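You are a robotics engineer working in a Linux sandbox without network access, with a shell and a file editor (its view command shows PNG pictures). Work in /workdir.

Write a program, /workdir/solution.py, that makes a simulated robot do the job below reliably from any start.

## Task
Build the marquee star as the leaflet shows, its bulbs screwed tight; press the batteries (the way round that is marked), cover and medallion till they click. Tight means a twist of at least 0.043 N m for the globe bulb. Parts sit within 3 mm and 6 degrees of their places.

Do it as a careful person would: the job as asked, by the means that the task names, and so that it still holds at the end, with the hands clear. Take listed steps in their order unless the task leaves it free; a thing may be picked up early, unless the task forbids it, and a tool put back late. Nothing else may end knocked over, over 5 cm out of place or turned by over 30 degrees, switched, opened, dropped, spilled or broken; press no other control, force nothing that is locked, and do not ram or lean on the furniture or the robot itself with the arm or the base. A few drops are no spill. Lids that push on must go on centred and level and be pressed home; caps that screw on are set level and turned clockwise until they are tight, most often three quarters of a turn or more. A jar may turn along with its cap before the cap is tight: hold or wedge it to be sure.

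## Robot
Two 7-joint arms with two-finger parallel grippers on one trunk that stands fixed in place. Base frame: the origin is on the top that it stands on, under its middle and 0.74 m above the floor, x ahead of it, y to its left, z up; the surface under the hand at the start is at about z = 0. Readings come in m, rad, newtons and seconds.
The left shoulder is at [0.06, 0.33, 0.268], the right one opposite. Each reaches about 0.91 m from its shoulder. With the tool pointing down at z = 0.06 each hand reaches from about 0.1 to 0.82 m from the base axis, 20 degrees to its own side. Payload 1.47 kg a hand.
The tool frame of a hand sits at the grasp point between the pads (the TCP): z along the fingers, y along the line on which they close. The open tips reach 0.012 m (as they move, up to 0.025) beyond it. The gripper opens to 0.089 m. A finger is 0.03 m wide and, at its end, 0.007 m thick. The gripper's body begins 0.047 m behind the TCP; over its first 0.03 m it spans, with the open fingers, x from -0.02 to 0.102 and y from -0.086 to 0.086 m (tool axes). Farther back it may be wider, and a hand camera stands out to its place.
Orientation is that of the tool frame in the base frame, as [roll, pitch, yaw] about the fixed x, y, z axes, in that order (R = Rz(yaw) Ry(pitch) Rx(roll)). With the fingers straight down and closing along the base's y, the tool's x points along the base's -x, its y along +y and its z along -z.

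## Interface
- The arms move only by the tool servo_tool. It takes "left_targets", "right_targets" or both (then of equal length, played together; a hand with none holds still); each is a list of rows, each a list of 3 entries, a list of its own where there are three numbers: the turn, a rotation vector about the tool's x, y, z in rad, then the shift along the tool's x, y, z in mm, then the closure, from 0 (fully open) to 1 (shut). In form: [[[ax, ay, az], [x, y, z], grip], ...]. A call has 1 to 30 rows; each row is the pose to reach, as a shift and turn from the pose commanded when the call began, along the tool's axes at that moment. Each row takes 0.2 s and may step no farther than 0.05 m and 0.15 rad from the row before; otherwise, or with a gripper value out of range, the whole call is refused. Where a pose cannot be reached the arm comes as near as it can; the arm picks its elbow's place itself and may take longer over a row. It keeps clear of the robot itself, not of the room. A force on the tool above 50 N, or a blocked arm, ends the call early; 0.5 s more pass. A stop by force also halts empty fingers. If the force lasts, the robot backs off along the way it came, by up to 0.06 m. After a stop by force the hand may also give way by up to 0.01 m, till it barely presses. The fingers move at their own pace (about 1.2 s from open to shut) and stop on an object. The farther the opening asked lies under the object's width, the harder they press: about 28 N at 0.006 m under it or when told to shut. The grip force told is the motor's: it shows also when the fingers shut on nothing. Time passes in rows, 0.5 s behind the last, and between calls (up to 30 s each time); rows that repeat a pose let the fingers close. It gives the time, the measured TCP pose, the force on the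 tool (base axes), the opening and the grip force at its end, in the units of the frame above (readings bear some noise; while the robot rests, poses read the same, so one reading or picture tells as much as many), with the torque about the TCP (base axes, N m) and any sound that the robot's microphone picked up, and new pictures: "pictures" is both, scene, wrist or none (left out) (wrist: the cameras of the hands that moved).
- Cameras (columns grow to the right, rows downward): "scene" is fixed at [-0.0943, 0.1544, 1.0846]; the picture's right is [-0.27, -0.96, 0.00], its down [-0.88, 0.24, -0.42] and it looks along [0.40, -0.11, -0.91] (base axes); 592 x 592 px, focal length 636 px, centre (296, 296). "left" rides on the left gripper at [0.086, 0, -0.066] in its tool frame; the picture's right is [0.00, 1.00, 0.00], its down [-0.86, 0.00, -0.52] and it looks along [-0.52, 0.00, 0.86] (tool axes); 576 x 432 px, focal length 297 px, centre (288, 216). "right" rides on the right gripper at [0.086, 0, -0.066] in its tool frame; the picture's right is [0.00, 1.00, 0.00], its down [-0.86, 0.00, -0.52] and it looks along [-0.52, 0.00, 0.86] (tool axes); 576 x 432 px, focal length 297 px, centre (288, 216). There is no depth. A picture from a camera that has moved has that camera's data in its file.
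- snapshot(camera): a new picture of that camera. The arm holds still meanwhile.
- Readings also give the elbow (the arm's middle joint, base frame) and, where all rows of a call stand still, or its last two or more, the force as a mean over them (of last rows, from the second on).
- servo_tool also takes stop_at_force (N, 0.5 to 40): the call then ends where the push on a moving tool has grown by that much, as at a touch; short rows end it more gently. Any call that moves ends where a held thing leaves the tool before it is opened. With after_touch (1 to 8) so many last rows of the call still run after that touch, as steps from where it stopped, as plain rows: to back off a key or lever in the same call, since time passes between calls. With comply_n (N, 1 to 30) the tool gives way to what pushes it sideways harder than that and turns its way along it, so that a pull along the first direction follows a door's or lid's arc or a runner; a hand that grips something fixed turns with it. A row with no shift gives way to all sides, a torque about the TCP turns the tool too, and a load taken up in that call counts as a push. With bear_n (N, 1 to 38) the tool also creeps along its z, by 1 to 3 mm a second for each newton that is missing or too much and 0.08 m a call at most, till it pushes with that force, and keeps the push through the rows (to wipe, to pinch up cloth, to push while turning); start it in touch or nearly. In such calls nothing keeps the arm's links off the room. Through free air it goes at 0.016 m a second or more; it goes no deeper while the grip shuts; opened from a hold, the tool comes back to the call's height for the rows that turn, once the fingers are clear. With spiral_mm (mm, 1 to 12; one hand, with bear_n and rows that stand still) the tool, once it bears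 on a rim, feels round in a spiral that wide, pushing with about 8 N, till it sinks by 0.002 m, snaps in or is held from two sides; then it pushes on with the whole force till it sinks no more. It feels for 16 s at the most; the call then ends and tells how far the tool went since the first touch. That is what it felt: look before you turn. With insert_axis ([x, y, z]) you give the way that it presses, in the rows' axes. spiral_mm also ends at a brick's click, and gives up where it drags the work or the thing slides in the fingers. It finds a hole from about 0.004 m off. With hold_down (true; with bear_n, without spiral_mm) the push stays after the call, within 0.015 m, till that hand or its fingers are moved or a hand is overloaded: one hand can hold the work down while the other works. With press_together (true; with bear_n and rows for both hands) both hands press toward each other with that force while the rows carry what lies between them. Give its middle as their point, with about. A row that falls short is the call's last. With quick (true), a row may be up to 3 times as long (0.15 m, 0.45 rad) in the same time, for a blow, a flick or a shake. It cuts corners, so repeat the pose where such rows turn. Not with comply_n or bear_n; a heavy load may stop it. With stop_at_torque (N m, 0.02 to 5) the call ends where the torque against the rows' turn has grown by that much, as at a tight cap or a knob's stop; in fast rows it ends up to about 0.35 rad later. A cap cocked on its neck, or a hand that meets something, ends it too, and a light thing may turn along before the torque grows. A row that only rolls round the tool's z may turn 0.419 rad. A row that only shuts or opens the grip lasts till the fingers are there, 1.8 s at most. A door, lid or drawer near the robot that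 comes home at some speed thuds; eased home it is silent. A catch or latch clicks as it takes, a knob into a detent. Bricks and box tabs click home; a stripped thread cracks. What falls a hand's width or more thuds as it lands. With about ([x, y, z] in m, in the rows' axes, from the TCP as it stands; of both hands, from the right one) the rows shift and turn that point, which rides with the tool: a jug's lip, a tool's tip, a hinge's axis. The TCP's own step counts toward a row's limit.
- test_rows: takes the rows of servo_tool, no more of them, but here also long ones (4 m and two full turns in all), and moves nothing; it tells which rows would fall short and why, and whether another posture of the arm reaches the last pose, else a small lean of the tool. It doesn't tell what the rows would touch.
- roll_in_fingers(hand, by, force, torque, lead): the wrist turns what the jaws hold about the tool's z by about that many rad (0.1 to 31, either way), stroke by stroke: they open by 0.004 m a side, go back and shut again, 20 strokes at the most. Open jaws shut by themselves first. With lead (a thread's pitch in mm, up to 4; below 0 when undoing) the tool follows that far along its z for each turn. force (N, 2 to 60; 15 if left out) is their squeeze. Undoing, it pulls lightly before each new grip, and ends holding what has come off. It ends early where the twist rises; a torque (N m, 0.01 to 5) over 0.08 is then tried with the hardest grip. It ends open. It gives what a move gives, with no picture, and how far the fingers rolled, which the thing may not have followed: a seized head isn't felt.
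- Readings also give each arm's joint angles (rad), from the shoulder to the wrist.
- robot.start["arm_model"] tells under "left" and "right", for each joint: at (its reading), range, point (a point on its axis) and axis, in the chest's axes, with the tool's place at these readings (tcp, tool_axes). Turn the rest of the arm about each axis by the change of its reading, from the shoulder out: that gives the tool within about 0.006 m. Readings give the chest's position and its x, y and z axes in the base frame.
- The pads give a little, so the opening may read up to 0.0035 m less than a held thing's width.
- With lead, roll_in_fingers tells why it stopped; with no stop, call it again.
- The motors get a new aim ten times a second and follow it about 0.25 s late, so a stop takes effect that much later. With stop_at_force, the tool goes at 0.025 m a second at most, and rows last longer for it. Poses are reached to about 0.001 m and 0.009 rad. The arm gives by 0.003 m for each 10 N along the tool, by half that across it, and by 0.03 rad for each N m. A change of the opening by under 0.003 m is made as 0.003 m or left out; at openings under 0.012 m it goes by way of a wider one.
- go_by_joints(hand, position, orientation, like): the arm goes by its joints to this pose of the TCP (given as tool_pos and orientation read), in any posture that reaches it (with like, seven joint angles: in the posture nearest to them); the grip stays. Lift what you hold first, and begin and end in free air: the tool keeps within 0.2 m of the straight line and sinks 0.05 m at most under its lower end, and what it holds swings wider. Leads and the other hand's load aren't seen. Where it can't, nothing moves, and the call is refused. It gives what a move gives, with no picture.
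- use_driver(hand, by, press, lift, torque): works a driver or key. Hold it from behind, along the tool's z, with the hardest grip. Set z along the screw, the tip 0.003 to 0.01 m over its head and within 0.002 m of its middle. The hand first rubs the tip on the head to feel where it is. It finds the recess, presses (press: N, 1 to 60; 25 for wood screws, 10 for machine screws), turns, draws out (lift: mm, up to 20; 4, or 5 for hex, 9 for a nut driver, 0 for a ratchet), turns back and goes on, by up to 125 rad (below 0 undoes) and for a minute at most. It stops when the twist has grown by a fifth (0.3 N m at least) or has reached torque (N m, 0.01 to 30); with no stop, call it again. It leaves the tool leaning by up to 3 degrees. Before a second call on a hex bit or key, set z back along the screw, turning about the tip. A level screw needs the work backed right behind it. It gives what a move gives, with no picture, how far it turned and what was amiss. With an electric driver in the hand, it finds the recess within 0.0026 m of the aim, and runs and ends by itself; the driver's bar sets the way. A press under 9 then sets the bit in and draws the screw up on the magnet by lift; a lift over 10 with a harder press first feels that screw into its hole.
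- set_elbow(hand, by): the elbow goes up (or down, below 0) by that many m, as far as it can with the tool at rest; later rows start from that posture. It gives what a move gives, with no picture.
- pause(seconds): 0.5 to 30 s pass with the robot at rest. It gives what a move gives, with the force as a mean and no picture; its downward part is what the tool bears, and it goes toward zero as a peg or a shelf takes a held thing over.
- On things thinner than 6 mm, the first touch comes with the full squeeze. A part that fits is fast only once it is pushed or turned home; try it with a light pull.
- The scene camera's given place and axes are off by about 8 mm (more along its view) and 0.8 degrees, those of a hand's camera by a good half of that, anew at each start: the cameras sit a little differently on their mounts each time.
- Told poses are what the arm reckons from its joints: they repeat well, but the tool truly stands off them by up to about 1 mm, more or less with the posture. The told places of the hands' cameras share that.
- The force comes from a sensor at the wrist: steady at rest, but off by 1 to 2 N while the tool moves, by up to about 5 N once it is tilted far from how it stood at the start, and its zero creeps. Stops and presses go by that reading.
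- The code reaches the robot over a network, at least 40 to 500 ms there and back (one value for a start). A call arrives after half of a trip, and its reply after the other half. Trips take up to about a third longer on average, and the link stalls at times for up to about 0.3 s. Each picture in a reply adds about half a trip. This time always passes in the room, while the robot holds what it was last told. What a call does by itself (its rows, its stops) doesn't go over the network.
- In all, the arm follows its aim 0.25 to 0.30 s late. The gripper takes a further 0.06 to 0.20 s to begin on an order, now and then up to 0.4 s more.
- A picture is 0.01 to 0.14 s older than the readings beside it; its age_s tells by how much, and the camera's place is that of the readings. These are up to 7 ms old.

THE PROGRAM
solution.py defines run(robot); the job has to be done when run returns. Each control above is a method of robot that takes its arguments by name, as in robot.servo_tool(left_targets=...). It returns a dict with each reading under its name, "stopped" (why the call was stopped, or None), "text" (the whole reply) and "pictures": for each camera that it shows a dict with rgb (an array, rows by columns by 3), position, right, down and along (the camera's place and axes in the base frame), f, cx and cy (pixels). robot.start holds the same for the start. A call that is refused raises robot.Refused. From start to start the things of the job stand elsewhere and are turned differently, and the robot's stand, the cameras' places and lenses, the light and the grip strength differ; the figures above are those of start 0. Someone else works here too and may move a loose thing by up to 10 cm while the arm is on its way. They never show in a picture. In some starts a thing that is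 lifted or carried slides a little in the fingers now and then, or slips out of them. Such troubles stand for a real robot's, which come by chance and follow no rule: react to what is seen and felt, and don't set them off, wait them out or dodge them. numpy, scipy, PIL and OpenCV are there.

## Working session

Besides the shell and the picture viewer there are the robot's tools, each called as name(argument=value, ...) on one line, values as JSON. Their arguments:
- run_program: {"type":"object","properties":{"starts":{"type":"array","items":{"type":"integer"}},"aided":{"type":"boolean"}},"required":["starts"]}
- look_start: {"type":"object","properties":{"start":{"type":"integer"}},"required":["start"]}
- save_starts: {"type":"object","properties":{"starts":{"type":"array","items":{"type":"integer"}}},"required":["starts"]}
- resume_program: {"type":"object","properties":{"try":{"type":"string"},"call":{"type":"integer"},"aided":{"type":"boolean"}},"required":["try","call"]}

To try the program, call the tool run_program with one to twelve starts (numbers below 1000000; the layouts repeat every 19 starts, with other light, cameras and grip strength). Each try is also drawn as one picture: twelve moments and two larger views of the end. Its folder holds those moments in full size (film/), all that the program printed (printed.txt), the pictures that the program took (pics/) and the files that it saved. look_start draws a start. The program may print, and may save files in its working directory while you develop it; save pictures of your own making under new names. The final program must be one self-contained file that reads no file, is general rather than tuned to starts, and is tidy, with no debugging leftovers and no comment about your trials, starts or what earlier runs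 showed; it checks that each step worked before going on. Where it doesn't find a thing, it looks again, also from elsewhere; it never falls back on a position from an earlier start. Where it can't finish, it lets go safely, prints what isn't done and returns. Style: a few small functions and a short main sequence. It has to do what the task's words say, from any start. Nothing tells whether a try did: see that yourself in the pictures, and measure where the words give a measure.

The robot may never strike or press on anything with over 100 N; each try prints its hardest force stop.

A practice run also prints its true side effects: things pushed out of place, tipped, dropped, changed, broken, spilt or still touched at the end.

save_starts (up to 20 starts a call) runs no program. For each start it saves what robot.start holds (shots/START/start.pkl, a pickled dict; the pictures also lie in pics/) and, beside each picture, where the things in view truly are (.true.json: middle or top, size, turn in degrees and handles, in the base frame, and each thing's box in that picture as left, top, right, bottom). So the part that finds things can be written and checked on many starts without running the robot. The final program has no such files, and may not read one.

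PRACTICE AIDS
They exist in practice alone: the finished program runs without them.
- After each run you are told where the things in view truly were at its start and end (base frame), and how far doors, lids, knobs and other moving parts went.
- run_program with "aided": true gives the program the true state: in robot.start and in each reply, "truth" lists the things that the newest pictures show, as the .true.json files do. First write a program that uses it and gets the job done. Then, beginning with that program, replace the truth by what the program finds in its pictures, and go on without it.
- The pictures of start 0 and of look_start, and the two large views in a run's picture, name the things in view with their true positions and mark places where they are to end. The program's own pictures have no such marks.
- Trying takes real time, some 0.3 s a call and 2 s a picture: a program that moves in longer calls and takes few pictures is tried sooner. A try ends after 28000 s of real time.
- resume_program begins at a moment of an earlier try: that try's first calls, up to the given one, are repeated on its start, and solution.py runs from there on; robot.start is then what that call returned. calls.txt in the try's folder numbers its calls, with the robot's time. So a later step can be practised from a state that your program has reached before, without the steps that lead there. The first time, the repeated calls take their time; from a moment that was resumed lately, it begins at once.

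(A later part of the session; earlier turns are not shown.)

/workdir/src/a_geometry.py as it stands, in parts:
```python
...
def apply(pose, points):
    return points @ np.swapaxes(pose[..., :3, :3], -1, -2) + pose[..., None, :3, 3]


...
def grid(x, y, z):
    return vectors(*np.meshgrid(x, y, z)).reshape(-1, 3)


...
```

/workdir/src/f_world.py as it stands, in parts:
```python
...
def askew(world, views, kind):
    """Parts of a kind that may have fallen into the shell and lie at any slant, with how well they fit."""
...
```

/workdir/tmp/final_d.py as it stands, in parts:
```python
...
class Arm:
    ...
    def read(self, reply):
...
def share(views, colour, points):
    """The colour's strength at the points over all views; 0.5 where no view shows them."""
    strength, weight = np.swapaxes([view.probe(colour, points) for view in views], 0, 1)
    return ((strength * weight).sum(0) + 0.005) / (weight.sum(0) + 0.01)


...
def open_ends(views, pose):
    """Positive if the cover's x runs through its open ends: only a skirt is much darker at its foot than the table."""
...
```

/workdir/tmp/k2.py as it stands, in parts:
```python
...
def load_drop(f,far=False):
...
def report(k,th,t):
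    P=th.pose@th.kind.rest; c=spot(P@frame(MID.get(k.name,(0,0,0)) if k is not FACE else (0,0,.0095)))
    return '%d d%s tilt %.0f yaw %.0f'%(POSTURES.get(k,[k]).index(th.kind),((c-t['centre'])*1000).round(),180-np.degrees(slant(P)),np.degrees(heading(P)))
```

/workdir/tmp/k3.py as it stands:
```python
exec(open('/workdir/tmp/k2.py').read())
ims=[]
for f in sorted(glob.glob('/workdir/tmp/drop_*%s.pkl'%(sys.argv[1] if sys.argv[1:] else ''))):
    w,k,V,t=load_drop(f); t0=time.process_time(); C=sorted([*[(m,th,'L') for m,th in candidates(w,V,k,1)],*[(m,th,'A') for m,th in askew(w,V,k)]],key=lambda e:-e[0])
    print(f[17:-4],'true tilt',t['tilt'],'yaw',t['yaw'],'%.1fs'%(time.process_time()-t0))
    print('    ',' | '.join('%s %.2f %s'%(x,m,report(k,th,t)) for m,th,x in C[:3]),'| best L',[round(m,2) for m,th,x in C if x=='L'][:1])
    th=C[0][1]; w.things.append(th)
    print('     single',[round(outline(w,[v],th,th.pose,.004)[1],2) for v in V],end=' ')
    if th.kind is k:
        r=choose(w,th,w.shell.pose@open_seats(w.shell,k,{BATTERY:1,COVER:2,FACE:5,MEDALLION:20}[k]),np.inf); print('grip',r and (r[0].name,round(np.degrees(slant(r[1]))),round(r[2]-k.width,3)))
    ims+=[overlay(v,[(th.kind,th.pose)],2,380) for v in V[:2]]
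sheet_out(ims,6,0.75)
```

```bash
cd /workdir && export OMP_NUM_THREADS=1 OPENBLAS_NUM_THREADS=1 && cat dev/lib.py | head -40; cat dev/drop.py; cat dev/hooks.py; cat tmp/dry.py
```

```text
import glob,pickle,json,sys,time
for _f in sorted(glob.glob('/workdir/src/*.py')): exec(compile(open(_f).read(),_f,'exec'))
exec(open('/workdir/dev/rec.py').read())
np.set_printoptions(precision=1,suppress=True,linewidth=170)
class FakeArm:
    def __init__(s,pose,width,mount=np.eye(4),doubt=0.001): s.pose=pose;s.width=width;s.mount=mount;s.doubt=doubt
def old(f,fix=None):
    d=pickle.load(open(f,'rb'));T=np.eye(4);T[:3,:3]=d['R'];T[:3,3]=d['p']
    v=View(d['pic'],FakeArm(T,d['w'],np.eye(4) if fix is None else frame(fix[:3],fix[3:6]),0.008 if fix is None else 0.001));v.rgb=d['pic']['rgb'];return v
PAL={'table':(0,90,0),'white':(255,255,255),'cream':(255,255,0),'wood':(160,100,60),'gold':(255,140,0),'dark':(255,0,255),'blue':(0,0,255),'red':(255,0,0)}
def classes(v):
    o=sum(v.colours[k][...,None]*np.array(c) for k,c in PAL.items())/np.maximum(1,sum(v.colours[k] for k in PAL))[...,None]
    return (o*(0.35+0.65*v.open[...,None])).astype(np.uint8)[...,::-1]
def overlay(v,items,sc=1,crop=None):
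    im=cv2.resize((np.clip(v.image/2.6,0,1)**0.8*255).astype(np.uint8)[...,::-1],None,fx=sc,fy=sc,interpolation=cv2.INTER_CUBIC)
    for kind,pose in items:
        rel=inv(v.camera)@pose
        if kind.edges:
            P,E_,N=v.edges(kind,rel,2);px=v.pixels(apply(rel,P));good=abs(np.nan_to_num(((px-E_)*N).sum(1),nan=9))<1
        else: px=v.pixels(apply(rel,kind.solid[::3,:3]));good=np.ones(len(px),bool)
        for p,g in zip(px,good): cv2.circle(im,tuple(((p.clip(-999,999)+.5)*sc-.5).round().astype(int)),1,(255,255,0) if g else (255,0,255),-1)
    if crop:
        c=((v.pixels(spot(inv(v.camera)@items[0][1]))+.5)*sc).astype(int).clip(0,(576*sc,432*sc));h=crop//2
        im=cv2.copyMakeBorder(im,h,h,h,h,0)[c[1]:c[1]+crop,c[0]:c[0]+crop]
    return im
def sheet_out(ims,cols,sc=1):
    ims=list(ims)+[ims[0]*0]*(-len(ims)%cols)
    M=np.vstack([np.hstack(ims[k:k+cols]) for k in range(0,len(ims),cols)])
    cv2.imwrite('/workdir/tmp/m.png',cv2.resize(M,None,fx=sc,fy=sc,interpolation=3) if sc!=1 else M)
def show(T): return np.r_[spot(T)*1000,np.degrees(Rotation.from_matrix(T[:3,:3]).as_euler('xyz'))]
# dev only: lets each part fall once from over its seat; bulbs are skipped
_D={'done':set()}
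_ORDER=[BATTERY,COVER,FACE,MEDALLION]
_lu=line_up
def line_up(w,arm,base,seats):
    k=arm.load.kind
    if 'rng' not in _D:
        _D['rng']=np.random.default_rng(int(abs(sum(w.robot.start['left_joint angles'])+sum(w.robot.start['right_joint angles'])+float(w.robot.start['pictures']['scene']['rgb'].sum()))*1000)+SALT)
        _D['done']=set(_ORDER[:_D['rng'].choice(FIRST)])
        _D['second']=_D['rng'].random()<0.5
    seat=_lu(w,arm,base,seats)
    if k in _ORDER and k not in _D['done'] and (k is not BATTERY or _D['second']==bool(w.shell.seats(BATTERY))):
        g=_D['rng']; _D['done'].add(k); h=g.uniform(0,0.05); off=g.normal(0,0.003+0.2*h,2)
        arm.rise(0.03); arm.move(frame((*off,h-0.03+0.005))@arm.aim@turn(z=g.normal(0,3*h)))
        arm.set_opening(k.width+0.012); arm.load=None; arm.rise(0.06)
        say('DROPPED',k.name,'h %.0f'%(1000*(h+.025)),off*1000)
        _D['look']=k
        raise Setback('dropped')
    return seat
_sv=survey
def survey(w,st):
    _sv(w,st)
    k=_D.pop('look',None)
    if k:
        if RECORD:
            arm=sorted(w.arms,key=lambda arm:abs(norm(spot(w.shell.pose)-arm.chain.shoulder)-0.5))[0]; arm.set_opening(FULL_OPENING)
            say('CLOSE',k.name)
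            for yaw in around(4):
                vantage(w,arm,spot(w.shell.pose@shift(z=0.03)),0.1,heading(w.shell.pose)+yaw,(0,-0.3)); v=w.look(arm)
                cv2.imwrite('close_%s_%d.jpg'%(k.name,_S['pic']),overlay(v,[]))
        say('TRUTH',[(t['name'],(np.array(t['centre'])*1000).round().tolist(),t['yaw'],t['tilt']) for t in _S['truth'] if t['name'] in (NAMES[k.name],'star shell')])
_std=still_to_do
def still_to_do(w): return [k for k in _std(w) if k is not BULB]
for _n in ('tip_over','examine','draw_in'): _wrap(_n,None,lambda *a,_n=_n:say('==',_n))
ATTEMPTS=3
SALT,FIRST,RECORD=0,[0,0,1,1,2,3],True
# dev only: logging
import os as _os, traceback as _tb
_src=open('/workdir/dev/lib.py').read()
exec(open('/workdir/dev/rec.py').read()); exec(_src[_src.index('np.set_print'):]); exec(open('/workdir/dev/replay.py').read())
_log=open('dev.txt','w'); _S={'truth':[],'n':0,'t':0,'pic':0}
def say(*a): print('%3d %4.0f'%(_S['n'],_S['t']),*a,file=_log,flush=True)
_print=print
class Rec2(Recorder):
    def __getattr__(s,name):
        f=Recorder.__getattr__(s,name)
        def call(**kw):
            try: r=f(**kw)
            except s.Refused as e:
                x=''
                if name=='go_by_joints' and 'w' in _S:
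                    w=_S['w']; a=w.arms[kw['hand']=='right']; q=np.linspace(a.joints,kw['like'],15); ob=w.obstacles(a); T=a.chain.forward(q)[0]; rb=ob[ob[:,4]>0]*(1,1,1,1,0); th=ob[ob[:,4]==0]; nb=np.array([[0,0,-1,1.]])
                    x='%s load %s room %.0f %.0f self %.0f %.0f q %s -> %s'%(a.name,bool(a.load),1e3*link_clearance(a,q,th,w.bounds).min(),1e3*hand_clearance(T,a.width,th,w.bounds).min(),1e3*link_clearance(a,q,rb,nb).min(),1e3*hand_clearance(T,a.width,rb,nb).min(),a.joints,np.array(kw['like']))
                say('REFUSED',name,x or str(e)[:300]); raise
            _S['n']=s.n; _S['t']=r.get('time',_S['t'])
            if name=='snapshot': _S['truth']=r.get('truth',[]); _S['pic']=s.n
            elif name=='test_rows':
                if 'short' in r['text']: say('SHORT',r['text'][:160])
            else:
                h=kw.get('hand') or ('left' if 'left_targets' in kw else 'right'); heard=[l for l in r['text'].split('\n') if l.startswith('heard')]
                if r['stopped'] or heard or 'bear_n' in kw and (kw['bear_n']>3 or r[h+'_wrist_torque'][2]>0.07):
                    say('   ',h[0],{k:v for k,v in kw.items() if k.startswith(('stop','bear'))} or name,'z %.1f w %.1f'%(r[h+'_tool_pos'][2]*1000,r[h+'_gripper_width']*1000),'F',*r[h+'_wrist_force'],'Tz',r[h+'_wrist_torque'][2],'q7 %.2f'%r[h+'_joint angles'][6],(r['stopped'] or '').replace('stopped in ','')[:75],*heard)
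            return r
        return call
def _wrap(name,after=None,before=None):
    f=globals()[name]
    def g(*a,**k):
        b=before(*a,**k) if before else None
        try: r=f(*a,**k)
        except Setback as e:
            if not getattr(e,'told',0): e.told=1; say('SETBACK in',name,':',e)
            raise
        if after: after(r,b,*a,**k)
        return r
    globals()[name]=g
_fe=fit_edges
def fit_edges(*a,**k):
    r=_fe(*a,**k); _S['sup']=r[1]; return r
def _pic(tag,view,kind,pose): cv2.imwrite('v%03d_%s.jpg'%(_S['pic'],tag),overlay(view,[(kind,pose)],2))
def _sup(view,kind,pose): return _fe([view],kind,lambda c:[inv(view.camera)@pose],[1],(2,))[1]
def _rec(r,b,w,th,v):
    _pic(th.kind.name,v,th.kind,th.pose); say('  see',th.kind.name,r,'sup %.2f'%_sup(v,th.kind,th.pose),show(th.pose),'moved %.1f'%(1000*apart(b,th.pose)),'err',fmt(err(_S['truth'],th.kind,th.pose)))
_wrap('recognise',_rec,lambda w,th,v:th.pose)
def _mh(r,b,arm,v):
    k=arm.load.kind; _pic('held',v,k,arm.load.pose); d=nudge_of(b,arm.hold)
    say('  hold',k.name,'sup %.2f'%_sup(v,k,arm.load.pose),'change',d,'err',fmt(err(_S['truth'],k,arm.load.pose)))
def nudge_of(a,b): return np.r_[(spot(b)-spot(a))*1000,np.degrees(rotvec(b@inv(a)))]
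_wrap('measure_hold',_mh,lambda arm,v:arm.hold)
_wrap('choose',lambda r,b,w,th,s,lim:say('choose','%.1f'%lim,th.kind.name,show(th.pose)[:3],r and (r[0].name,'tilt %.0f'%np.degrees(slant(r[1]))),'%.1fs'%(_tm.process_time()-b)),lambda *a:_tm.process_time())
_wrap('lower',lambda r,b,arm,pose:say('  lower: over seat %.1f'%(r*1000),'off',nudge_of(pose,arm.load.pose),'aim-pose',b),lambda arm,pose:nudge_of(arm.pose,arm.aim))
_wrap('feel_in',lambda r,b,arm:say('  feel_in sank %.1f'%(r*1000),[l[:150] for l in arm.reply['text'].split('\n') if not l.startswith(('time','left','right','chest'))]))
_wrap('find_room',None,lambda w,v:_S.update(w=w))
_wrap('close_on',lambda r,b,w,arm,th,g:say('  gripped' if r else '  NO GRIP','w %.1f'%(arm.width*1000)))
_wrap('calibrate',lambda r,b,w,arm:say('calibrated',arm.name,'%.2f'%_S['sup'],show(w.shell.pose)))
_wrap('find_parts',lambda r,b,w,v:say('parts',r,'; '.join(t.kind.name+' '+' '.join('%.0f'%x for x in spot(t.pose)*1000) for t in w.things)))
_wrap('travel',lambda r,b,w,a,p,k:r or say('NO TRAVEL',a.name,show(k),len(a.barred)))
_wrap('mount',lambda r,b,w,p,s:say('MOUNTED',p.kind.name))
for _n in ('survey','clear_hands','shift_one','stand_bulb','inspect','put_away',*(f.__name__ for f in STEPS.values())):
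    _wrap(_n,None,lambda *a,_n=_n:say('==',_n))
STEPS={k:globals()[f.__name__] for k,f in STEPS.items()}
_run=run
def run(robot):
    r=Rec2(robot)
    try: _run(r)
    except Exception: say('CRASH',_tb.format_exc()); _print('CRASH')
    say('END real %.0f cpu %.0f'%(_tm.time()-r.t0,_tm.process_time()))
ATTEMPTS=3
# kinematic dry run: planning only
exec(open('/workdir/tmp/lay.py').read())
import traceback
class Fake:
    class Refused(Exception): pass
    def __init__(s,start):
        s.start=start; s.state=dict(start); s.ch={n:Arm(s,n).chain for n in('left','right')}; s.n=0; s.width=None; s.turned=0; s.notes=[]
    def put(s,n,T,q,text=''):
        s.n+=1; s.state=dict(s.state); s.state[n+'_tool_pos']=list(spot(T)); s.state[n+'_orientation']=list(Rotation.from_matrix(T[:3,:3]).as_euler('xyz')); s.state[n+'_joint angles']=list(q); s.state['stopped']=None; s.state['text']=text
        return s.state
    def go_by_joints(s,hand,position,orientation,like): return s.put(hand,frame(position,Rotation.from_euler('xyz',orientation).as_rotvec()),like)
    def test_rows(s,**kw): return {'text':'ok'}
    def servo_tool(s,**kw):
        n='left' if 'left_targets' in kw else 'right'; rows=kw[n+'_targets']
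        T0=frame(s.state[n+'_tool_pos'],Rotation.from_euler('xyz',s.state[n+'_orientation']).as_rotvec()); q=np.array([s.state[n+'_joint angles']]); text=''
        T=T0@frame(np.array(rows[-1][1])/1000,rows[-1][0])
        if kw.get('bear_n')==3: s.turned+=rows[-1][0][2]; T=shift(z=-0.00036*rows[-1][0][2])@T
        q,ok=s.ch[n].solve(T[None],q)
        if not ok[0]: s.notes.append('IK?')
        st=s.put(n,T,q[0]); op=0.0887*(1-rows[-1][2]); st[n+'_gripper_width']=s.width if op<0.001 and s.width else op
        st[n+'_wrist_torque']=[0,0,0.2*(s.turned>19.6)]; st['heard']='snap' if kw.get('bear_n',0)>5 else ''
        return st
def wrap(name,before=None,after=None):
    f=globals()[name]
    def g(*a,**k):
        if before: before(*a,**k)
        r=f(*a,**k)
        if after: after(r,*a,**k)
        return r
    globals()[name]=g
World.look=lambda s,arm:None
def recognise(w,th,v): return True
open_ends=lambda *a:1
def lower(arm,pose):
    arm.move(pose@inv(arm.hold)); arm.load.pose=arm.pose@arm.hold; return 0.0
def note(x): W.robot.notes.append(x)
def _co(w,arm,th,g): w.robot.width=th.kind.width; w.robot.turned=0
wrap('close_on',_co,lambda r,w,arm,th,g:note('%s%s%.0f%s[%.1f+%.1f]'%(th.kind.name[:2].upper(),arm.name[0],np.degrees(slant(g)),'*'*(_op[0]<th.kind.width+.012),*_op[1:])))
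_op=[0,0,0]
def _ch(r,w,th,seats,*a):
    if r:
        arm,g,op=r; _op[:]=op,rate(w,arm,g[None],op,[th],approach(g)[None])[0],seat_costs(w,arm,th,seats@inv(th.pose)@g).min()
wrap('choose',None,_ch)
def _rel(arm):
    note('>%.0f'%np.degrees(slant(arm.pose))); th=arm.load
    if th.kind is not BULB and spot(th.pose)[2]<.001: note('@%.0f,%.0f'%tuple(spot(th.pose)[:2]*100))
    if th.kind is BULB and not standing(th): note('@%.0f,%.0f'%tuple(spot(th.pose)[:2]*100))
    if th.kind is BULB and not standing(th) and th.pose[2,2]<0: th.pose=pointing(spot(th.pose)*(1,1,0)+(0,0,.0185),unit(np.append(unit(th.pose[:2,2]),-0.23)))
wrap('release',_rel)
_dt=detours
def detours(*a):
    yield from _dt(*a)
wrap('shift_one',lambda *a:note('SHIFT%.1f'%a[-1])); wrap('turn_back',lambda *a:note('.'))
def _nt(r,w,arm,pose,working):
    if r: return
    c,q=postures(w,arm,working[None]); q2,ok=arm.chain.solve(pose[None],q)
    x=''
    if np.isfinite(c[0]) and ok[0]:
        best=[0]
        x='%s->%s ends %s best %.1f'%(arm.joints,q2[0],way_clearance(w,arm,np.array([arm.joints,q2[0]]))*1000,best[0]*1000)
    note('NT(%s %s %s)'%(arm.name[0],(spot(pose)*1000).round(),x) if VERB else 'NT%.1f+%.1f'%tuple(_op[1:]))
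VERB='-v' in sys.argv
if VERB: sys.argv.remove('-v')
wrap('travel',None,_nt)
wrap('mount',None,lambda r,*a:note('|'))
def _di(r,w,f):
    a=[a for a in w.arms if a.opening==0 and norm(spot(a.pose)-spot(f.pose))<.3]
    note('DRAW%s'%[(x.name[0],round(np.degrees(slant(x.pose)))) for x in a]); f.pose=frame(0.045*unit(MIDDLE-spot(f.pose)))@f.pose
wrap('draw_in',None,_di)
def survey(w,st): pass
def jiggle(w,rng):
    for th in w.things[2:]:
        if th.kind in (HOLDER,REST,BATTERY) or standing(th) or rng.random()<0.4: continue
        for _ in range(50):
            a=rng.uniform(0,6.28); P=shift(*rng.uniform(.03,.1)*np.array([np.cos(a),np.sin(a)]))@th.pose
            if th.kind is BULB: P=pointing(spot(P),apply(turn(z=rng.uniform(0,6.28)),P[None,:3,2])[0])
            S=Thing(th.kind,P).solid(); O=np.vstack([POST,*(a.pedestal for a in w.arms),*(o.solid() for o in w.things if o is not th)]); O=O[O[:,2]<0.11]
            if (cdist(S[:,:2],O[:,:2])-S[:,3:]-O[:,3]).min()>0.007 and (S[:,:2]@w.table[:,:2].T+w.table[:,2]).max()<-0.02: th.pose=P; break
for arg in sys.argv[1:]:
    n,_,seed=arg.partition(':'); t=time.process_time(); W=w=load(int(n),Fake)
    if seed: jiggle(w,np.random.default_rng(int(seed)))
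    if __import__('os').environ.get('UP'):
        rng=np.random.default_rng(int(n))
        for th in w.all(BULB)[:3]:
            if not standing(th): th.pose=pointing(spot(th.pose),unit(np.append(rng.normal(size=2)*0.3,1)))
    if __import__('os').environ.get('POST'):
        rng=np.random.default_rng(int(n)); B=w.all(BULB); th=B[0]
        for b in B[1:]: w.things.remove(b)
        for k in (BATTERY,COVER,FACE):
            w.things=[t for t in w.things if t.kind is not k]
            for s_ in SEATS[k]: w.shell.mount(k,s_)
        for s_ in SEATS[BULB][:4]: w.shell.mount(BULB,s_)
        for _ in range(500):
            P=pointing((rng.uniform(.04,.14),rng.uniform(-.12,.12),.0185),unit(np.append(unit(rng.normal(size=2)),-.23)))
            S=Thing(BULB,P).solid(); O=np.vstack([POST,*(a.pedestal for a in w.arms),*(o.solid() for o in w.things if o is not th)]); O=O[O[:,2]<0.11]
            if (cdist(S[:,:2],O[:,:2])-S[:,3:]-O[:,3]).min()>0.007: th.pose=P; break
        note(str(show(P)[[0,1,5]].round()))
    E_=__import__('os').environ
    if E_.get('FAR'):
        th=w.all(FACE)[0]; a=np.random.default_rng(int(seed)).uniform(-0.9,0.9); th.pose=shift(.1*np.cos(a),.1*np.sin(a))@load(int(n)).all(FACE)[0].pose; note(str(show(th.pose)[:2].round()))
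        for k in (BATTERY,COVER):
            w.things=[t for t in w.things if t.kind is not k]
            for s_ in SEATS[k]: w.shell.mount(k,s_)
    if E_.get('FLIP'):
        k={'c':COVER,'m':MEDALLION}[E_['FLIP'][0]]; rng=np.random.default_rng(int(seed)+100*int(n)); th=w.all(k)[0]; w.handled={k}
        for j in list(SEATS)[:list(SEATS).index(k)]:
            w.things=[t for t in w.things if t.kind is not j]
            for s_ in SEATS[j]: w.shell.mount(j,s_)
        w.things.remove(th); th=Thing(POSTURES[k][int(E_['FLIP'][1])],th.pose); w.things.append(th)
        examine=lambda *a:None
        for _ in range(100):
            P=frame(spot(th.pose)+rng.uniform(0,1)*(spot(w.shell.pose)-spot(th.pose))+(*rng.normal(0,.03,2),0))@turn(z=rng.uniform(0,6.28))
            S=Thing(th.kind,P).solid(); O=np.vstack([POST,*(a.pedestal for a in w.arms),*(o.solid() for o in w.things if o is not th)]); O=O[O[:,2]<0.11]
            if (cdist(S[:,:2],O[:,:2])-S[:,3:]-O[:,3]).min()>0.007 and norm(spot(P)-spot(w.shell.pose))>.1: th.pose=P; break
        note(str(show(th.pose)[[0,1,5]].round()))
    try:
        for arm in w.arms: arm.move(shift(z=max(0,0.36-spot(arm.pose)[2]))@arm.pose)
        set_upright(w)
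        for kind in still_to_do(w)[:1 if E_.get('FAR') or E_.get('FLIP') else 99]: STEPS[kind](w)
        res='OK'
    except Setback as e: res='FAIL %s %s'%(e,[(t.kind.name,show(t.pose).round().tolist()) for t in w.things[-1:]]); 0 and pickle.dump(([(t.kind.name,t.pose) for t in w.things],w.shell.parts and [(k.name,p) for k,p in w.shell.parts]),open('/workdir/tmp/fail_%s.pkl'%arg.replace(':','_'),'wb'))
    except Exception: res='CRASH '+traceback.format_exc()
    import re
    print(arg,res,'%.0fs'%(time.process_time()-t),w.robot.n,re.sub(r'(\. )+',lambda m:'.%d '%(len(m[0])//2),' '.join(w.robot.notes)+' '),flush=True)
```

```bash
cd /workdir && export OMP_NUM_THREADS=1 OPENBLAS_NUM_THREADS=1 && sed -i 's/w.handled={k}$/w.handled={k}; w.bounds=np.array([[0,0,-2,-0.002]])/' tmp/k2.py && timeout 560 python tmp/k3.py
```

```text
_034_start0_medallion true tilt 14 yaw 148.0 4.5s
     A 1.47 0 d[-0. -0. -0.] tilt 14 yaw -0 | A 1.47 0 d[-0. -0. -0.] tilt 13 yaw 1 | A 1.46 0 d[-0. -0. -0.] tilt 13 yaw 1 | best L [np.float64(1.08)]
     single [np.float64(0.97), np.float64(1.0), np.float64(1.0), np.float64(0.94)] grip ('left', 14, 0.014)
_034_start11_medallion true tilt 32 yaw 78.0 4.9s
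     A 1.37 0 d[-0. -0. -1.] tilt 31 yaw 1 | A 1.37 0 d[-0. -0. -1.] tilt 31 yaw 4 | A 1.37 0 d[-0. -0. -1.] tilt 31 yaw 3 | best L [np.float64(0.95)]
     single [np.float64(1.0), np.float64(0.94), np.float64(0.76), np.float64(0.91)] grip ('right', 18, 0.014)
_034_start1_cover true tilt 21 yaw 116.0 17.7s
     A 1.36 0 d[-1. -1. -1.] tilt 21 yaw 29 | A 1.36 0 d[-1. -1. -1.] tilt 21 yaw 29 | A 1.36 0 d[-1. -1. -1.] tilt 21 yaw 116 | best L [np.float64(1.06)]
     single [np.float64(0.7), np.float64(0.88), np.float64(0.91), np.float64(0.72)] grip ('left', 12, 0.014)
_034_start2_face true tilt 0 yaw 12.0 3.4s
     A 1.48 0 d[  2. -12.  -0.] tilt 0 yaw 30 | A 1.48 0 d[  2. -12.  -0.] tilt 0 yaw 30 | A 1.48 0 d[  2. -12.  -0.] tilt 0 yaw 30 | best L [np.float64(1.3)]
     single [np.float64(0.97), np.float64(0.99), np.float64(0.96), np.float64(0.99)] grip ('right', 0, 0.014)
_034_start3_cover true tilt 17 yaw -81.0 13.2s
     A 1.41 0 d[-0.  0. -1.] tilt 17 yaw 98 | A 1.41 0 d[-0.  0. -1.] tilt 17 yaw 98 | A 1.41 0 d[-0.  0. -1.] tilt 17 yaw 98 | best L [np.float64(1.14)]
     single [np.float64(0.91), np.float64(0.97), np.float64(0.79), np.float64(0.85)] grip ('right', 21, 0.009)
_034_start4_medallion true tilt 32 yaw 16.0 4.4s
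     A 1.34 0 d[-1.  0. -1.] tilt 31 yaw 9 | A 1.33 0 d[-1.  0. -1.] tilt 31 yaw 3 | A 1.33 0 d[-1.  0. -1.] tilt 31 yaw 3 | best L [np.float64(0.95)]
     single [np.float64(0.96), np.float64(0.99), np.float64(0.76), np.float64(0.73)] grip ('right', 6, 0.014)
_034_start5_cover true tilt 124 yaw 75.0 16.8s
     A 0.97 0 d[ -4.  -3. -16.] tilt 25 yaw -2 | A 0.96 0 d[ -4.  -6. -20.] tilt 8 yaw 88 | L 0.95 0 d[ -2.   5. -25.] tilt 0 yaw 156 | best L [np.float64(0.95)]
     single [np.float64(0.37), np.float64(0.27), np.float64(0.39), np.float64(0.38)] grip None
_034_start6_battery true tilt 52 yaw -100.0 3.5s
     A 1.32 0 d[ 1. -1. -1.] tilt 19 yaw -99 | A 1.31 0 d[ 1. -1. -1.] tilt 20 yaw -100 | A 1.31 0 d[ 1. -1. -1.] tilt 20 yaw -100 | best L [np.float64(1.06)]
     single [np.float64(0.72), np.float64(0.93), np.float64(0.76), np.float64(0.78)] grip ('left', 5, 0.014)
_034_start7_face true tilt 0 yaw -99.0 3.5s
     A 1.46 0 d[-11.   3.  -0.] tilt 0 yaw 63 | A 1.46 0 d[-11.   3.  -0.] tilt 0 yaw 63 | A 1.46 0 d[-11.   3.  -0.] tilt 0 yaw 63 | best L [np.float64(1.3)]
     single [np.float64(0.98), np.float64(0.99), np.float64(0.98), np.float64(0.95)] grip ('left', 0, 0.014)
_034_start8_battery true tilt 22 yaw -91.0 3.9s
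     L 1.25 0 d[ 2.  0. -1.] tilt 0 yaw -91 | A 1.24 0 d[ 2.  1. -0.] tilt 5 yaw -91 | A 1.24 0 d[ 2.  1. -0.] tilt 5 yaw -91 | best L [np.float64(1.25)]
     single [np.float64(0.79), np.float64(0.52), np.float64(0.83), np.float64(0.64)] grip ('left', 0, 0.009)
_034_start9_medallion true tilt 30 yaw 144.0 4.3s
     A 1.32 0 d[0. 0. 0.] tilt 29 yaw -5 | A 1.32 0 d[0. 0. 0.] tilt 29 yaw -5 | A 1.31 0 d[0. 0. 0.] tilt 29 yaw -3 | best L [np.float64(0.97)]
     single [np.float64(0.99), np.float64(0.92), np.float64(0.77), np.float64(0.76)] grip ('left', 15, 0.014)
```

```bash
cd /workdir && cat src/d_vision.py; cat tmp/sub.py
```

```text
# ---------------------------------------------------------------- seeing

def ramp(value, off, on):
    return np.clip((value - off) / (on - off), 0, 1)


def balanced(rgb):
    """The picture, scaled so that the green table top has one fixed colour."""
    image = rgb.astype(np.float32) + 4
    pixels = cv2.blur(image, (5, 5))[::4, ::4].reshape(-1, 3)
    green = (pixels[:, 1] > 1.12 * pixels[:, 0]) & (pixels[:, 1] > 1.05 * pixels[:, 2]) & (pixels[:, 1] > 33)
    table = np.median(pixels[green], 0) if green.mean() > 0.01 else np.float32((70, 91, 77))
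    return image / table * np.float32((0.77, 1, 0.85))


def colours(image):
    """How light each pixel is, and how well it matches each named colour, from 0 to 1."""
    red, green, blue = cv2.split(cv2.GaussianBlur(image, (0, 0), 0.7))
    u, v, light = np.log(red / green), np.log(blue / green), np.maximum(red, green)
    pale = ramp(u, -0.13, -0.06) * ramp(u, 0.17, 0.12)
    return {"light": light,
            "table": ramp(u, -0.1, -0.17) * ramp(v, 0.05, -0.03) * ramp(v, -0.5, -0.35),
            "white": pale * ramp(v, -0.18, -0.11) * ramp(v, 0.15, 0.08) * ramp(light, 1.0, 1.4),
            "cream": pale * ramp(v, -0.5, -0.38) * ramp(v, -0.07, -0.14) * ramp(light, 0.7, 1.0),
            "wood": ramp(u, 0.1, 0.16) * ramp(v, -0.62, -0.5) * ramp(v, -0.1, -0.18) * ramp(light, 0.95, 1.25),
            "gold": ramp(u, -0.1, 0.02) * ramp(v, -0.33, -0.5),
            "brass": ramp(v, -0.15, -1.3),
            "warm": ramp(u, -0.02, 0.06) * ramp(v, -0.1, -0.25),
            "dark": ramp(u, -0.15, -0.07) * ramp(v, -0.25, -0.12) * ramp(v, 0.2, 0.1) * ramp(light, 1.2, 0.95),
            "blue": ramp(v, 0.04, 0.13) * ramp(u, 0.4, 0.25) * ramp(light, 1.6, 1.25),
            "red": ramp(u, 0.35, 0.6) * ramp(v, -0.45, -0.25)}


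class View:
    """A hand camera's picture, with the pixels that the robot itself or the leaflet covers."""

    def __init__(self, picture, arm):
        axes = np.array([picture["right"], picture["down"], picture["along"]]).T
        self.told = frame(picture["position"], Rotation.from_matrix(axes).as_rotvec())
        self.arm, self.tool = arm, arm.pose
        self.focal, self.centre = picture["f"], np.array([picture["cx"], picture["cy"]]) - 0.5
        self.image = balanced(picture["rgb"])
        self.colours = colours(self.image)
        self.open = np.zeros(self.image.shape[:2], np.uint8)
        self.open[2:-2, 2:-2] = 1
        fingers = hand_boxes(arm.width)[:4] + arm.doubt * np.array([[-1], [1]])
        for box in corners(fingers):
            self.hide(apply(self.tool, box))

    @property
    def camera(self):
        return self.told @ self.arm.mount

    def pixels(self, local):
        """Where points that are given in the camera's frame lie in the picture."""
        return local[..., :2] / np.maximum(local[..., 2:], 0.005) * self.focal + self.centre

    def hide(self, points):
        outline = cv2.convexHull(self.pixels(apply(inv(self.camera), points)).clip(-9e3, 9e3).astype(np.int32))
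        cv2.fillConvexPoly(self.open, outline, 0)

    def hide_spheres(self, balls):
        local = apply(inv(self.camera), balls[:, :3])
        for centre, pixel, radius in zip(local, self.pixels(local), balls[:, 3]):
            if centre[2] > radius + 0.01 and abs(pixel).max() < 2000:
                size = self.focal * radius / centre[2] * (norm(centre) / centre[2]) ** 0.5
                cv2.circle(self.open, (round(pixel[0]), round(pixel[1])), round(size), 0, -1)

    def index(self, pixels):
        height, width = self.open.shape
        return np.clip(pixels[..., 1] + 0.5, 0, height - 1).astype(int), np.clip(pixels[..., 0] + 0.5, 0, width - 1).astype(int)

    def probe(self, colour, points):
        """The colour's strength at points of the room, and the weight of each: 0 where it can't be seen."""
        local = (points - spot(self.camera)) @ self.camera[:3, :3]
        index = self.index(self.pixels(local))
        return self.colours[colour][index], self.open[index] * (0.2 / np.maximum(local[..., 2], 0.1)) ** 2

    def edges(self, kind, pose, reach):
        """Finds a model's edges (posed in the camera's frame): model points, pixels found and edge normals."""
        found, steps = [], np.arange(-reach - 2, reach + 2.1, 0.5)
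        for points, directions, inside in kind.edges(spot(inv(pose))):
            pixels = self.pixels(apply(pose, points))
            along = unit(self.pixels(apply(pose, points + 1e-4 * unit(directions))) - pixels)
            normals = np.c_[-along[:, 1], along[:, 0]]
            strips = (pixels[:, None, None] + normals[:, None, None] * steps[:, None]
                      + along[:, None, None] * np.array([-1, 0, 1])[:, None, None])
            profiles = np.stack([ndimage.map_coordinates(channel, [strips[..., 1], strips[..., 0]], order=1).mean(1)
                                 for channel in cv2.split(self.image)], -1)
            slopes = -2 * ndimage.gaussian_filter1d(profiles, 1.2, axis=1, order=1)
            strength = norm(slopes, axis=2) / 1.7 if inside is None else slopes @ inside
            rows, peak = np.arange(len(points)), (strength * np.exp(-(steps / reach) ** 2 / 2))[:, 3:-3].argmax(1) + 3
            peak = peak + (strength[rows, peak + 1] > strength[rows, peak]) - (strength[rows, peak - 1] > strength[rows, peak])
            before, top, after = (strength[rows, peak + k] for k in (-1, 0, 1))
            offsets = steps[peak] + 0.25 * np.clip((before - after) / np.minimum(before - 2 * top + after, -1e-6), -1, 1)
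            edge = pixels + normals * offsets[:, None]
            shown = (self.open[self.index(pixels)] & self.open[self.index(edge)]) > 0
            edge[(top < 0.035) | (top < before) | (top < after)] = np.nan
            found.append((points[shown], edge[shown], normals[shown]))
        return [np.vstack(part) for part in zip(*found)]


HEIGHTS = np.linspace(-1, 1, 10000)
DIRECTIONS = vectors(*np.sqrt(1 - HEIGHTS ** 2) * [f(2.39996 * np.arange(10000)) for f in (np.cos, np.sin)], HEIGHTS)


def share(views, colour, points):
    """The colour's strength at the points over all views; 0.5 where no view shows them."""
    strength, weight = np.swapaxes([view.probe(colour, points) for view in views], 0, 1)
    return ((strength * weight).sum(0) + 0.005) / (weight.sum(0) + 0.01)


def likeness(views, probes, poses):
    """How well the pictures match the probes at each pose, from 0 to 1."""
    total = 1.0
    for colour, present, points in probes:
        strength = share(views, colour, apply(poses, points)).mean(-1)
        total = total * (0.05 + 0.95 * (strength if present else 1 - strength))
    return total ** (1 / len(probes))


def nudged(pose, axes, change):
    """The pose after shifts and turns (six numbers) along the given axes, about its own origin."""
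    pivot = frame(spot(pose), rotvec(axes))
    return pivot @ frame(change[..., :3], change[..., 3:6]) @ inv(pivot) @ pose


def settle(views, probes, pose, spread, axes=np.eye(4)):
    """Climbs to the nearby pose that matches the probes best; returns it and its likeness."""
    random, spread = np.random.default_rng(0), np.asarray(spread, float)
    middle, width = np.zeros(6), np.ones(6)
    for _ in range(6):
        trials = np.vstack([middle, middle + width * random.normal(size=(300, 6))]) * (spread > 0)
        scores = likeness(views, probes, nudged(pose, axes, trials * spread))
        best = trials[np.argsort(0.004 * (trials ** 2).sum(1) - scores)[:30]]
        middle, width = best.mean(0), best.std(0) + 0.03
    pose = nudged(pose, axes, middle * spread)
    return pose, likeness(views, probes, pose)


def search(views, kind, places, count=1, taken=()):
    """The best poses of a kind of thing over the places, apart from each other and the taken spots, with their likeness."""
    middle = likeness(views, kind.probes[:1], frame(places))
    poses = combine(frame(places[np.argsort(-middle)[:np.clip((middle > 0.55).sum(), 1, 2500)]]), turn(z=kind.turns))
    scores = np.concatenate([likeness(views, kind.probes, part) for part in np.array_split(poses, len(poses) // 4000 + 1)])
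    spread = (kind.step, kind.step, 0, 0, 0, np.diff(kind.turns).max(initial=0) / 2)
    found = []
    while len(found) < count + 2 and scores.max() > 0.3:
        start = poses[scores.argmax()]
        pose, score = settle(views, kind.probes, start, spread)
        if all(norm(spot(pose) - other) > 0.025 for other in (*taken, *(spot(other) for other, _ in found))):
            found.append((pose, score))
        scores[cdist(spot(poses), [spot(start), spot(pose)]).min(1) < 0.02] = 0
    return sorted(found, key=lambda entry: -entry[1])


def fit_edges(views, kind, posed, spread, reaches):
    """Finds the unknowns for which the model, posed(unknowns) in each camera's frame, lies on the edges.

    Returns them and the share of the edge points in sight that agree.
    """
    spread = np.asarray(spread, float)
    unknowns = np.zeros(len(spread))
    for reach in reaches:
        found = [view.edges(kind, pose, reach) for view, pose in zip(views, posed(unknowns * spread))]

        def misses(values):
            return np.nan_to_num(np.concatenate([((view.pixels(apply(pose, points)) - pixels) * normals).sum(1)
                                                 for view, pose, (points, pixels, normals)
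                                                 in zip(views, posed(values * spread), found)]), nan=99)

        miss = misses(unknowns)
        slopes = np.array([misses(unknowns + 0.01 * step) - miss for step in np.eye(len(spread))]).T / 0.01
        step = np.zeros(len(spread))
        for _ in range(5):
            weighted = slopes.T / (1 + ((miss + slopes @ step) / (0.25 * reach)) ** 2) ** 2 / 0.7 ** 2
            step = -np.linalg.solve(weighted @ slopes + np.eye(len(spread)), weighted @ miss + unknowns)
        unknowns = unknowns + step
    return unknowns * spread, (abs(misses(unknowns)) < kind.tolerance).sum() / max(len(miss), 25)


def refine(views, kind, pose, spread, axes=np.eye(4), reaches=(7, 5, 3, 2, 2)):
    change, support = fit_edges(views, kind, lambda change: [inv(view.camera) @ nudged(pose, axes, change) for view in views],
                                spread, reaches)
    return nudged(pose, axes, change), support


def pointing(position, direction):
    """A bulb's pose: z along its stem, y level."""
    return frame(position) @ turn(z=np.arctan2(direction[1], direction[0])) @ turn(y=np.arccos(np.clip(direction[2], -1, 1)))


def open_ends(views, pose):
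    """Positive if the cover's x runs through its open ends: only a skirt is much darker at its foot than the table."""
    evidence = 0.0
    for side, sign in zip(pose @ turn(z=around(4)), (1, -1, 1, -1)):
        lines = apply(side @ shift(z=(-0.004, 0.0035, 0.01)), grid(0.029, np.linspace(-0.02, 0.02, 21), 0))
        for view in views:
            facing = unit(spot(view.camera) - lines[1, 10]) @ side[:3, 0]
            light, weight = view.probe("light", lines)
            dip = np.log(light[1] ** 2 / light[0] / light[2])
            evidence += sign * max(0, facing - 0.2) * ((dip + 0.45) * weight.min(0)).mean()
    return evidence


def trim_stem(views, pose):
    return refine(views, BULB, pose, (0.0005, 0.0005, 0.0005, 0.05, 0.05, 0), pose, (6, 4, 3, 2))[0]


def find_stem(views, pose, directions, bias):
    """The bulb's pose with its stem along the direction in which the pictures best show a brass outline."""
    depths = np.r_[np.tile(np.linspace(0.026, 0.034, 6), 2), [0.035] * 7][:, None]
    angles = np.r_[[-1] * 6, [1] * 6, np.linspace(-0.75, 0.75, 7)][:, None] * np.pi / 2
    axis, total, weights = directions[:, None] * depths, 0.0, 0.01
    for view in views:
        eye = spot(view.camera) - spot(pose)
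        sight = unit(eye - axis)
        side = unit(np.cross(directions[:, None], sight))
        outward = np.cos(angles) * np.cross(sight, side) + np.sin(angles) * side
        gap = max(0.001, 1.5 * norm(eye) / view.focal)
        inner, weight = view.probe("brass", spot(pose) + axis + (0.0054 - gap) * outward)
        outer, _ = view.probe("brass", spot(pose) + axis + (0.0054 + gap) * outward)
        shown = beside_globe(axis + 0.0054 * outward, eye)
        total = total + ((np.minimum(inner - outer, 0.5) - 0.05) * weight * shown).mean(1)
        weights += weight.max()
    return trim_stem(views, aimed(pose, directions[np.argmax(total / weights + bias)]))


def held_stem(view, pose):
    """The pose of a bulb in the fingers: as expected, unless its stem shows better in another direction."""
    near = DIRECTIONS[DIRECTIONS @ pose[:3, 2] > 0.6]
    found = find_stem([view], pose, near, -0.25 * norm(near - pose[:3, 2], axis=1))
    before, now = (refine([view], STEM_ALONE, guess, (0, 0, 0, 0.05, 0.05, 0), guess, (6, 4, 3, 2))[1] for guess in (pose, found))
    return found if now > before + 0.05 else trim_stem([view], pose)


def sub(f,a,b):
    f='/workdir/'+f
    s=open(f).read(); assert s.count(a)==1,(f,s.count(a),a); open(f,'w').write(s.replace(a,b))
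def between_(f,a,b,new):
    f='/workdir/'+f
    s=open(f).read(); i=s.index(a); j=s.index(b,i) if b else len(s); open(f,'w').write(s[:i]+new+s[j:])
```

View /workdir/tmp/m.png

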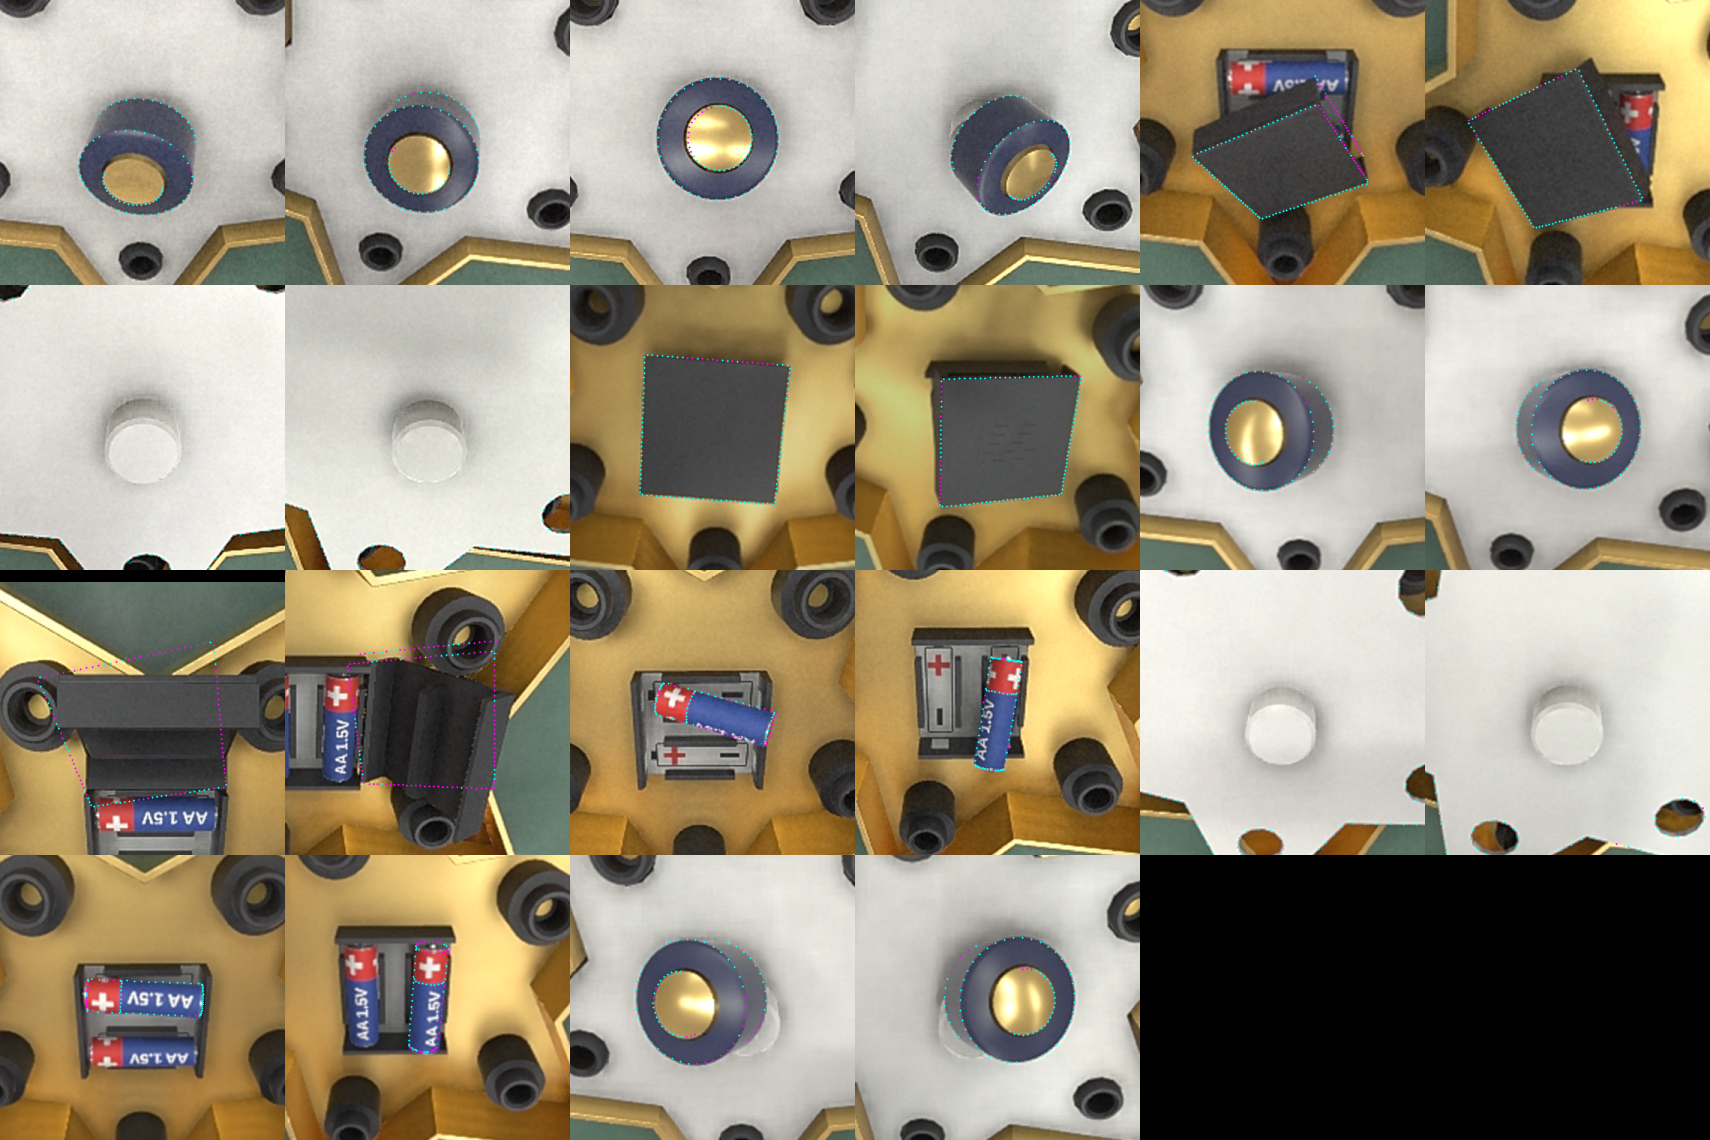

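```bash
cd /workdir && export OMP_NUM_THREADS=1 OPENBLAS_NUM_THREADS=1 && cat > tmp/k4.py <<'E'
exec(open('/workdir/tmp/k2.py').read())
for f in sorted(glob.glob('/workdir/tmp/drop_*cover.pkl')):
    w,k,V,t=load_drop(f); C=sorted([(m,th) for m,th in askew(w,V,k)],key=lambda e:-e[0])
    print(f,t['yaw'],t['tilt'])
    for m,th in C[:6]:
        sk=share(V,'dark',apply(th.pose,grid(np.linspace(-.026,.026,9),(-.028,.028),(0.001,0.004)))).mean()
        print('  %.3f'%m,report(k,th,t),'ends %.3f'%open_ends(V,th.pose),'skirt %.3f'%sk)
E
python tmp/k4.py
```

```text
/workdir/tmp/drop_034_start1_cover.pkl 116.0 21
  1.362 0 d[-1. -1. -1.] tilt 21 yaw 29 ends -0.211 skirt 0.695
  1.362 0 d[-1. -1. -1.] tilt 21 yaw 29 ends -0.211 skirt 0.695
  1.362 0 d[-1. -1. -1.] tilt 21 yaw 116 ends 0.210 skirt 0.870
  1.362 0 d[-1. -1. -1.] tilt 21 yaw 116 ends 0.210 skirt 0.870
  1.362 0 d[-1. -1. -1.] tilt 21 yaw 116 ends 0.210 skirt 0.870
  1.145 0 d[-2. -1. -8.] tilt 7 yaw 26 ends -0.061 skirt 0.656
/workdir/tmp/drop_034_start3_cover.pkl -81.0 17
  1.411 0 d[-0.  0. -1.] tilt 17 yaw 98 ends 0.019 skirt 0.782
  1.411 0 d[-0.  0. -1.] tilt 17 yaw 98 ends 0.019 skirt 0.782
  1.411 0 d[-0.  0. -1.] tilt 17 yaw 98 ends 0.019 skirt 0.782
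  1.396 0 d[-0.  0. -1.] tilt 17 yaw 8 ends -0.019 skirt 0.771
  1.396 0 d[-0.  0. -1.] tilt 17 yaw 8 ends -0.019 skirt 0.771
  1.396 0 d[-0.  0. -1.] tilt 17 yaw 8 ends -0.019 skirt 0.771
/workdir/tmp/drop_034_start5_cover.pkl 75.0 124
  0.967 0 d[ -4.  -3. -16.] tilt 25 yaw -2 ends 0.174 skirt 0.705
  0.964 0 d[ -4.  -6. -20.] tilt 8 yaw 88 ends -0.041 skirt 0.588
  0.946 0 d[ -5.  -5. -21.] tilt 12 yaw 89 ends 0.020 skirt 0.629
  0.939 0 d[ -4.  -5. -21.] tilt 9 yaw 89 ends -0.034 skirt 0.570
  0.930 0 d[ -5.  -4. -22.] tilt 11 yaw 1 ends 0.006 skirt 0.679
  0.927 0 d[  3. -10.  -6.] tilt 32 yaw 9 ends 0.249 skirt 0.646
```

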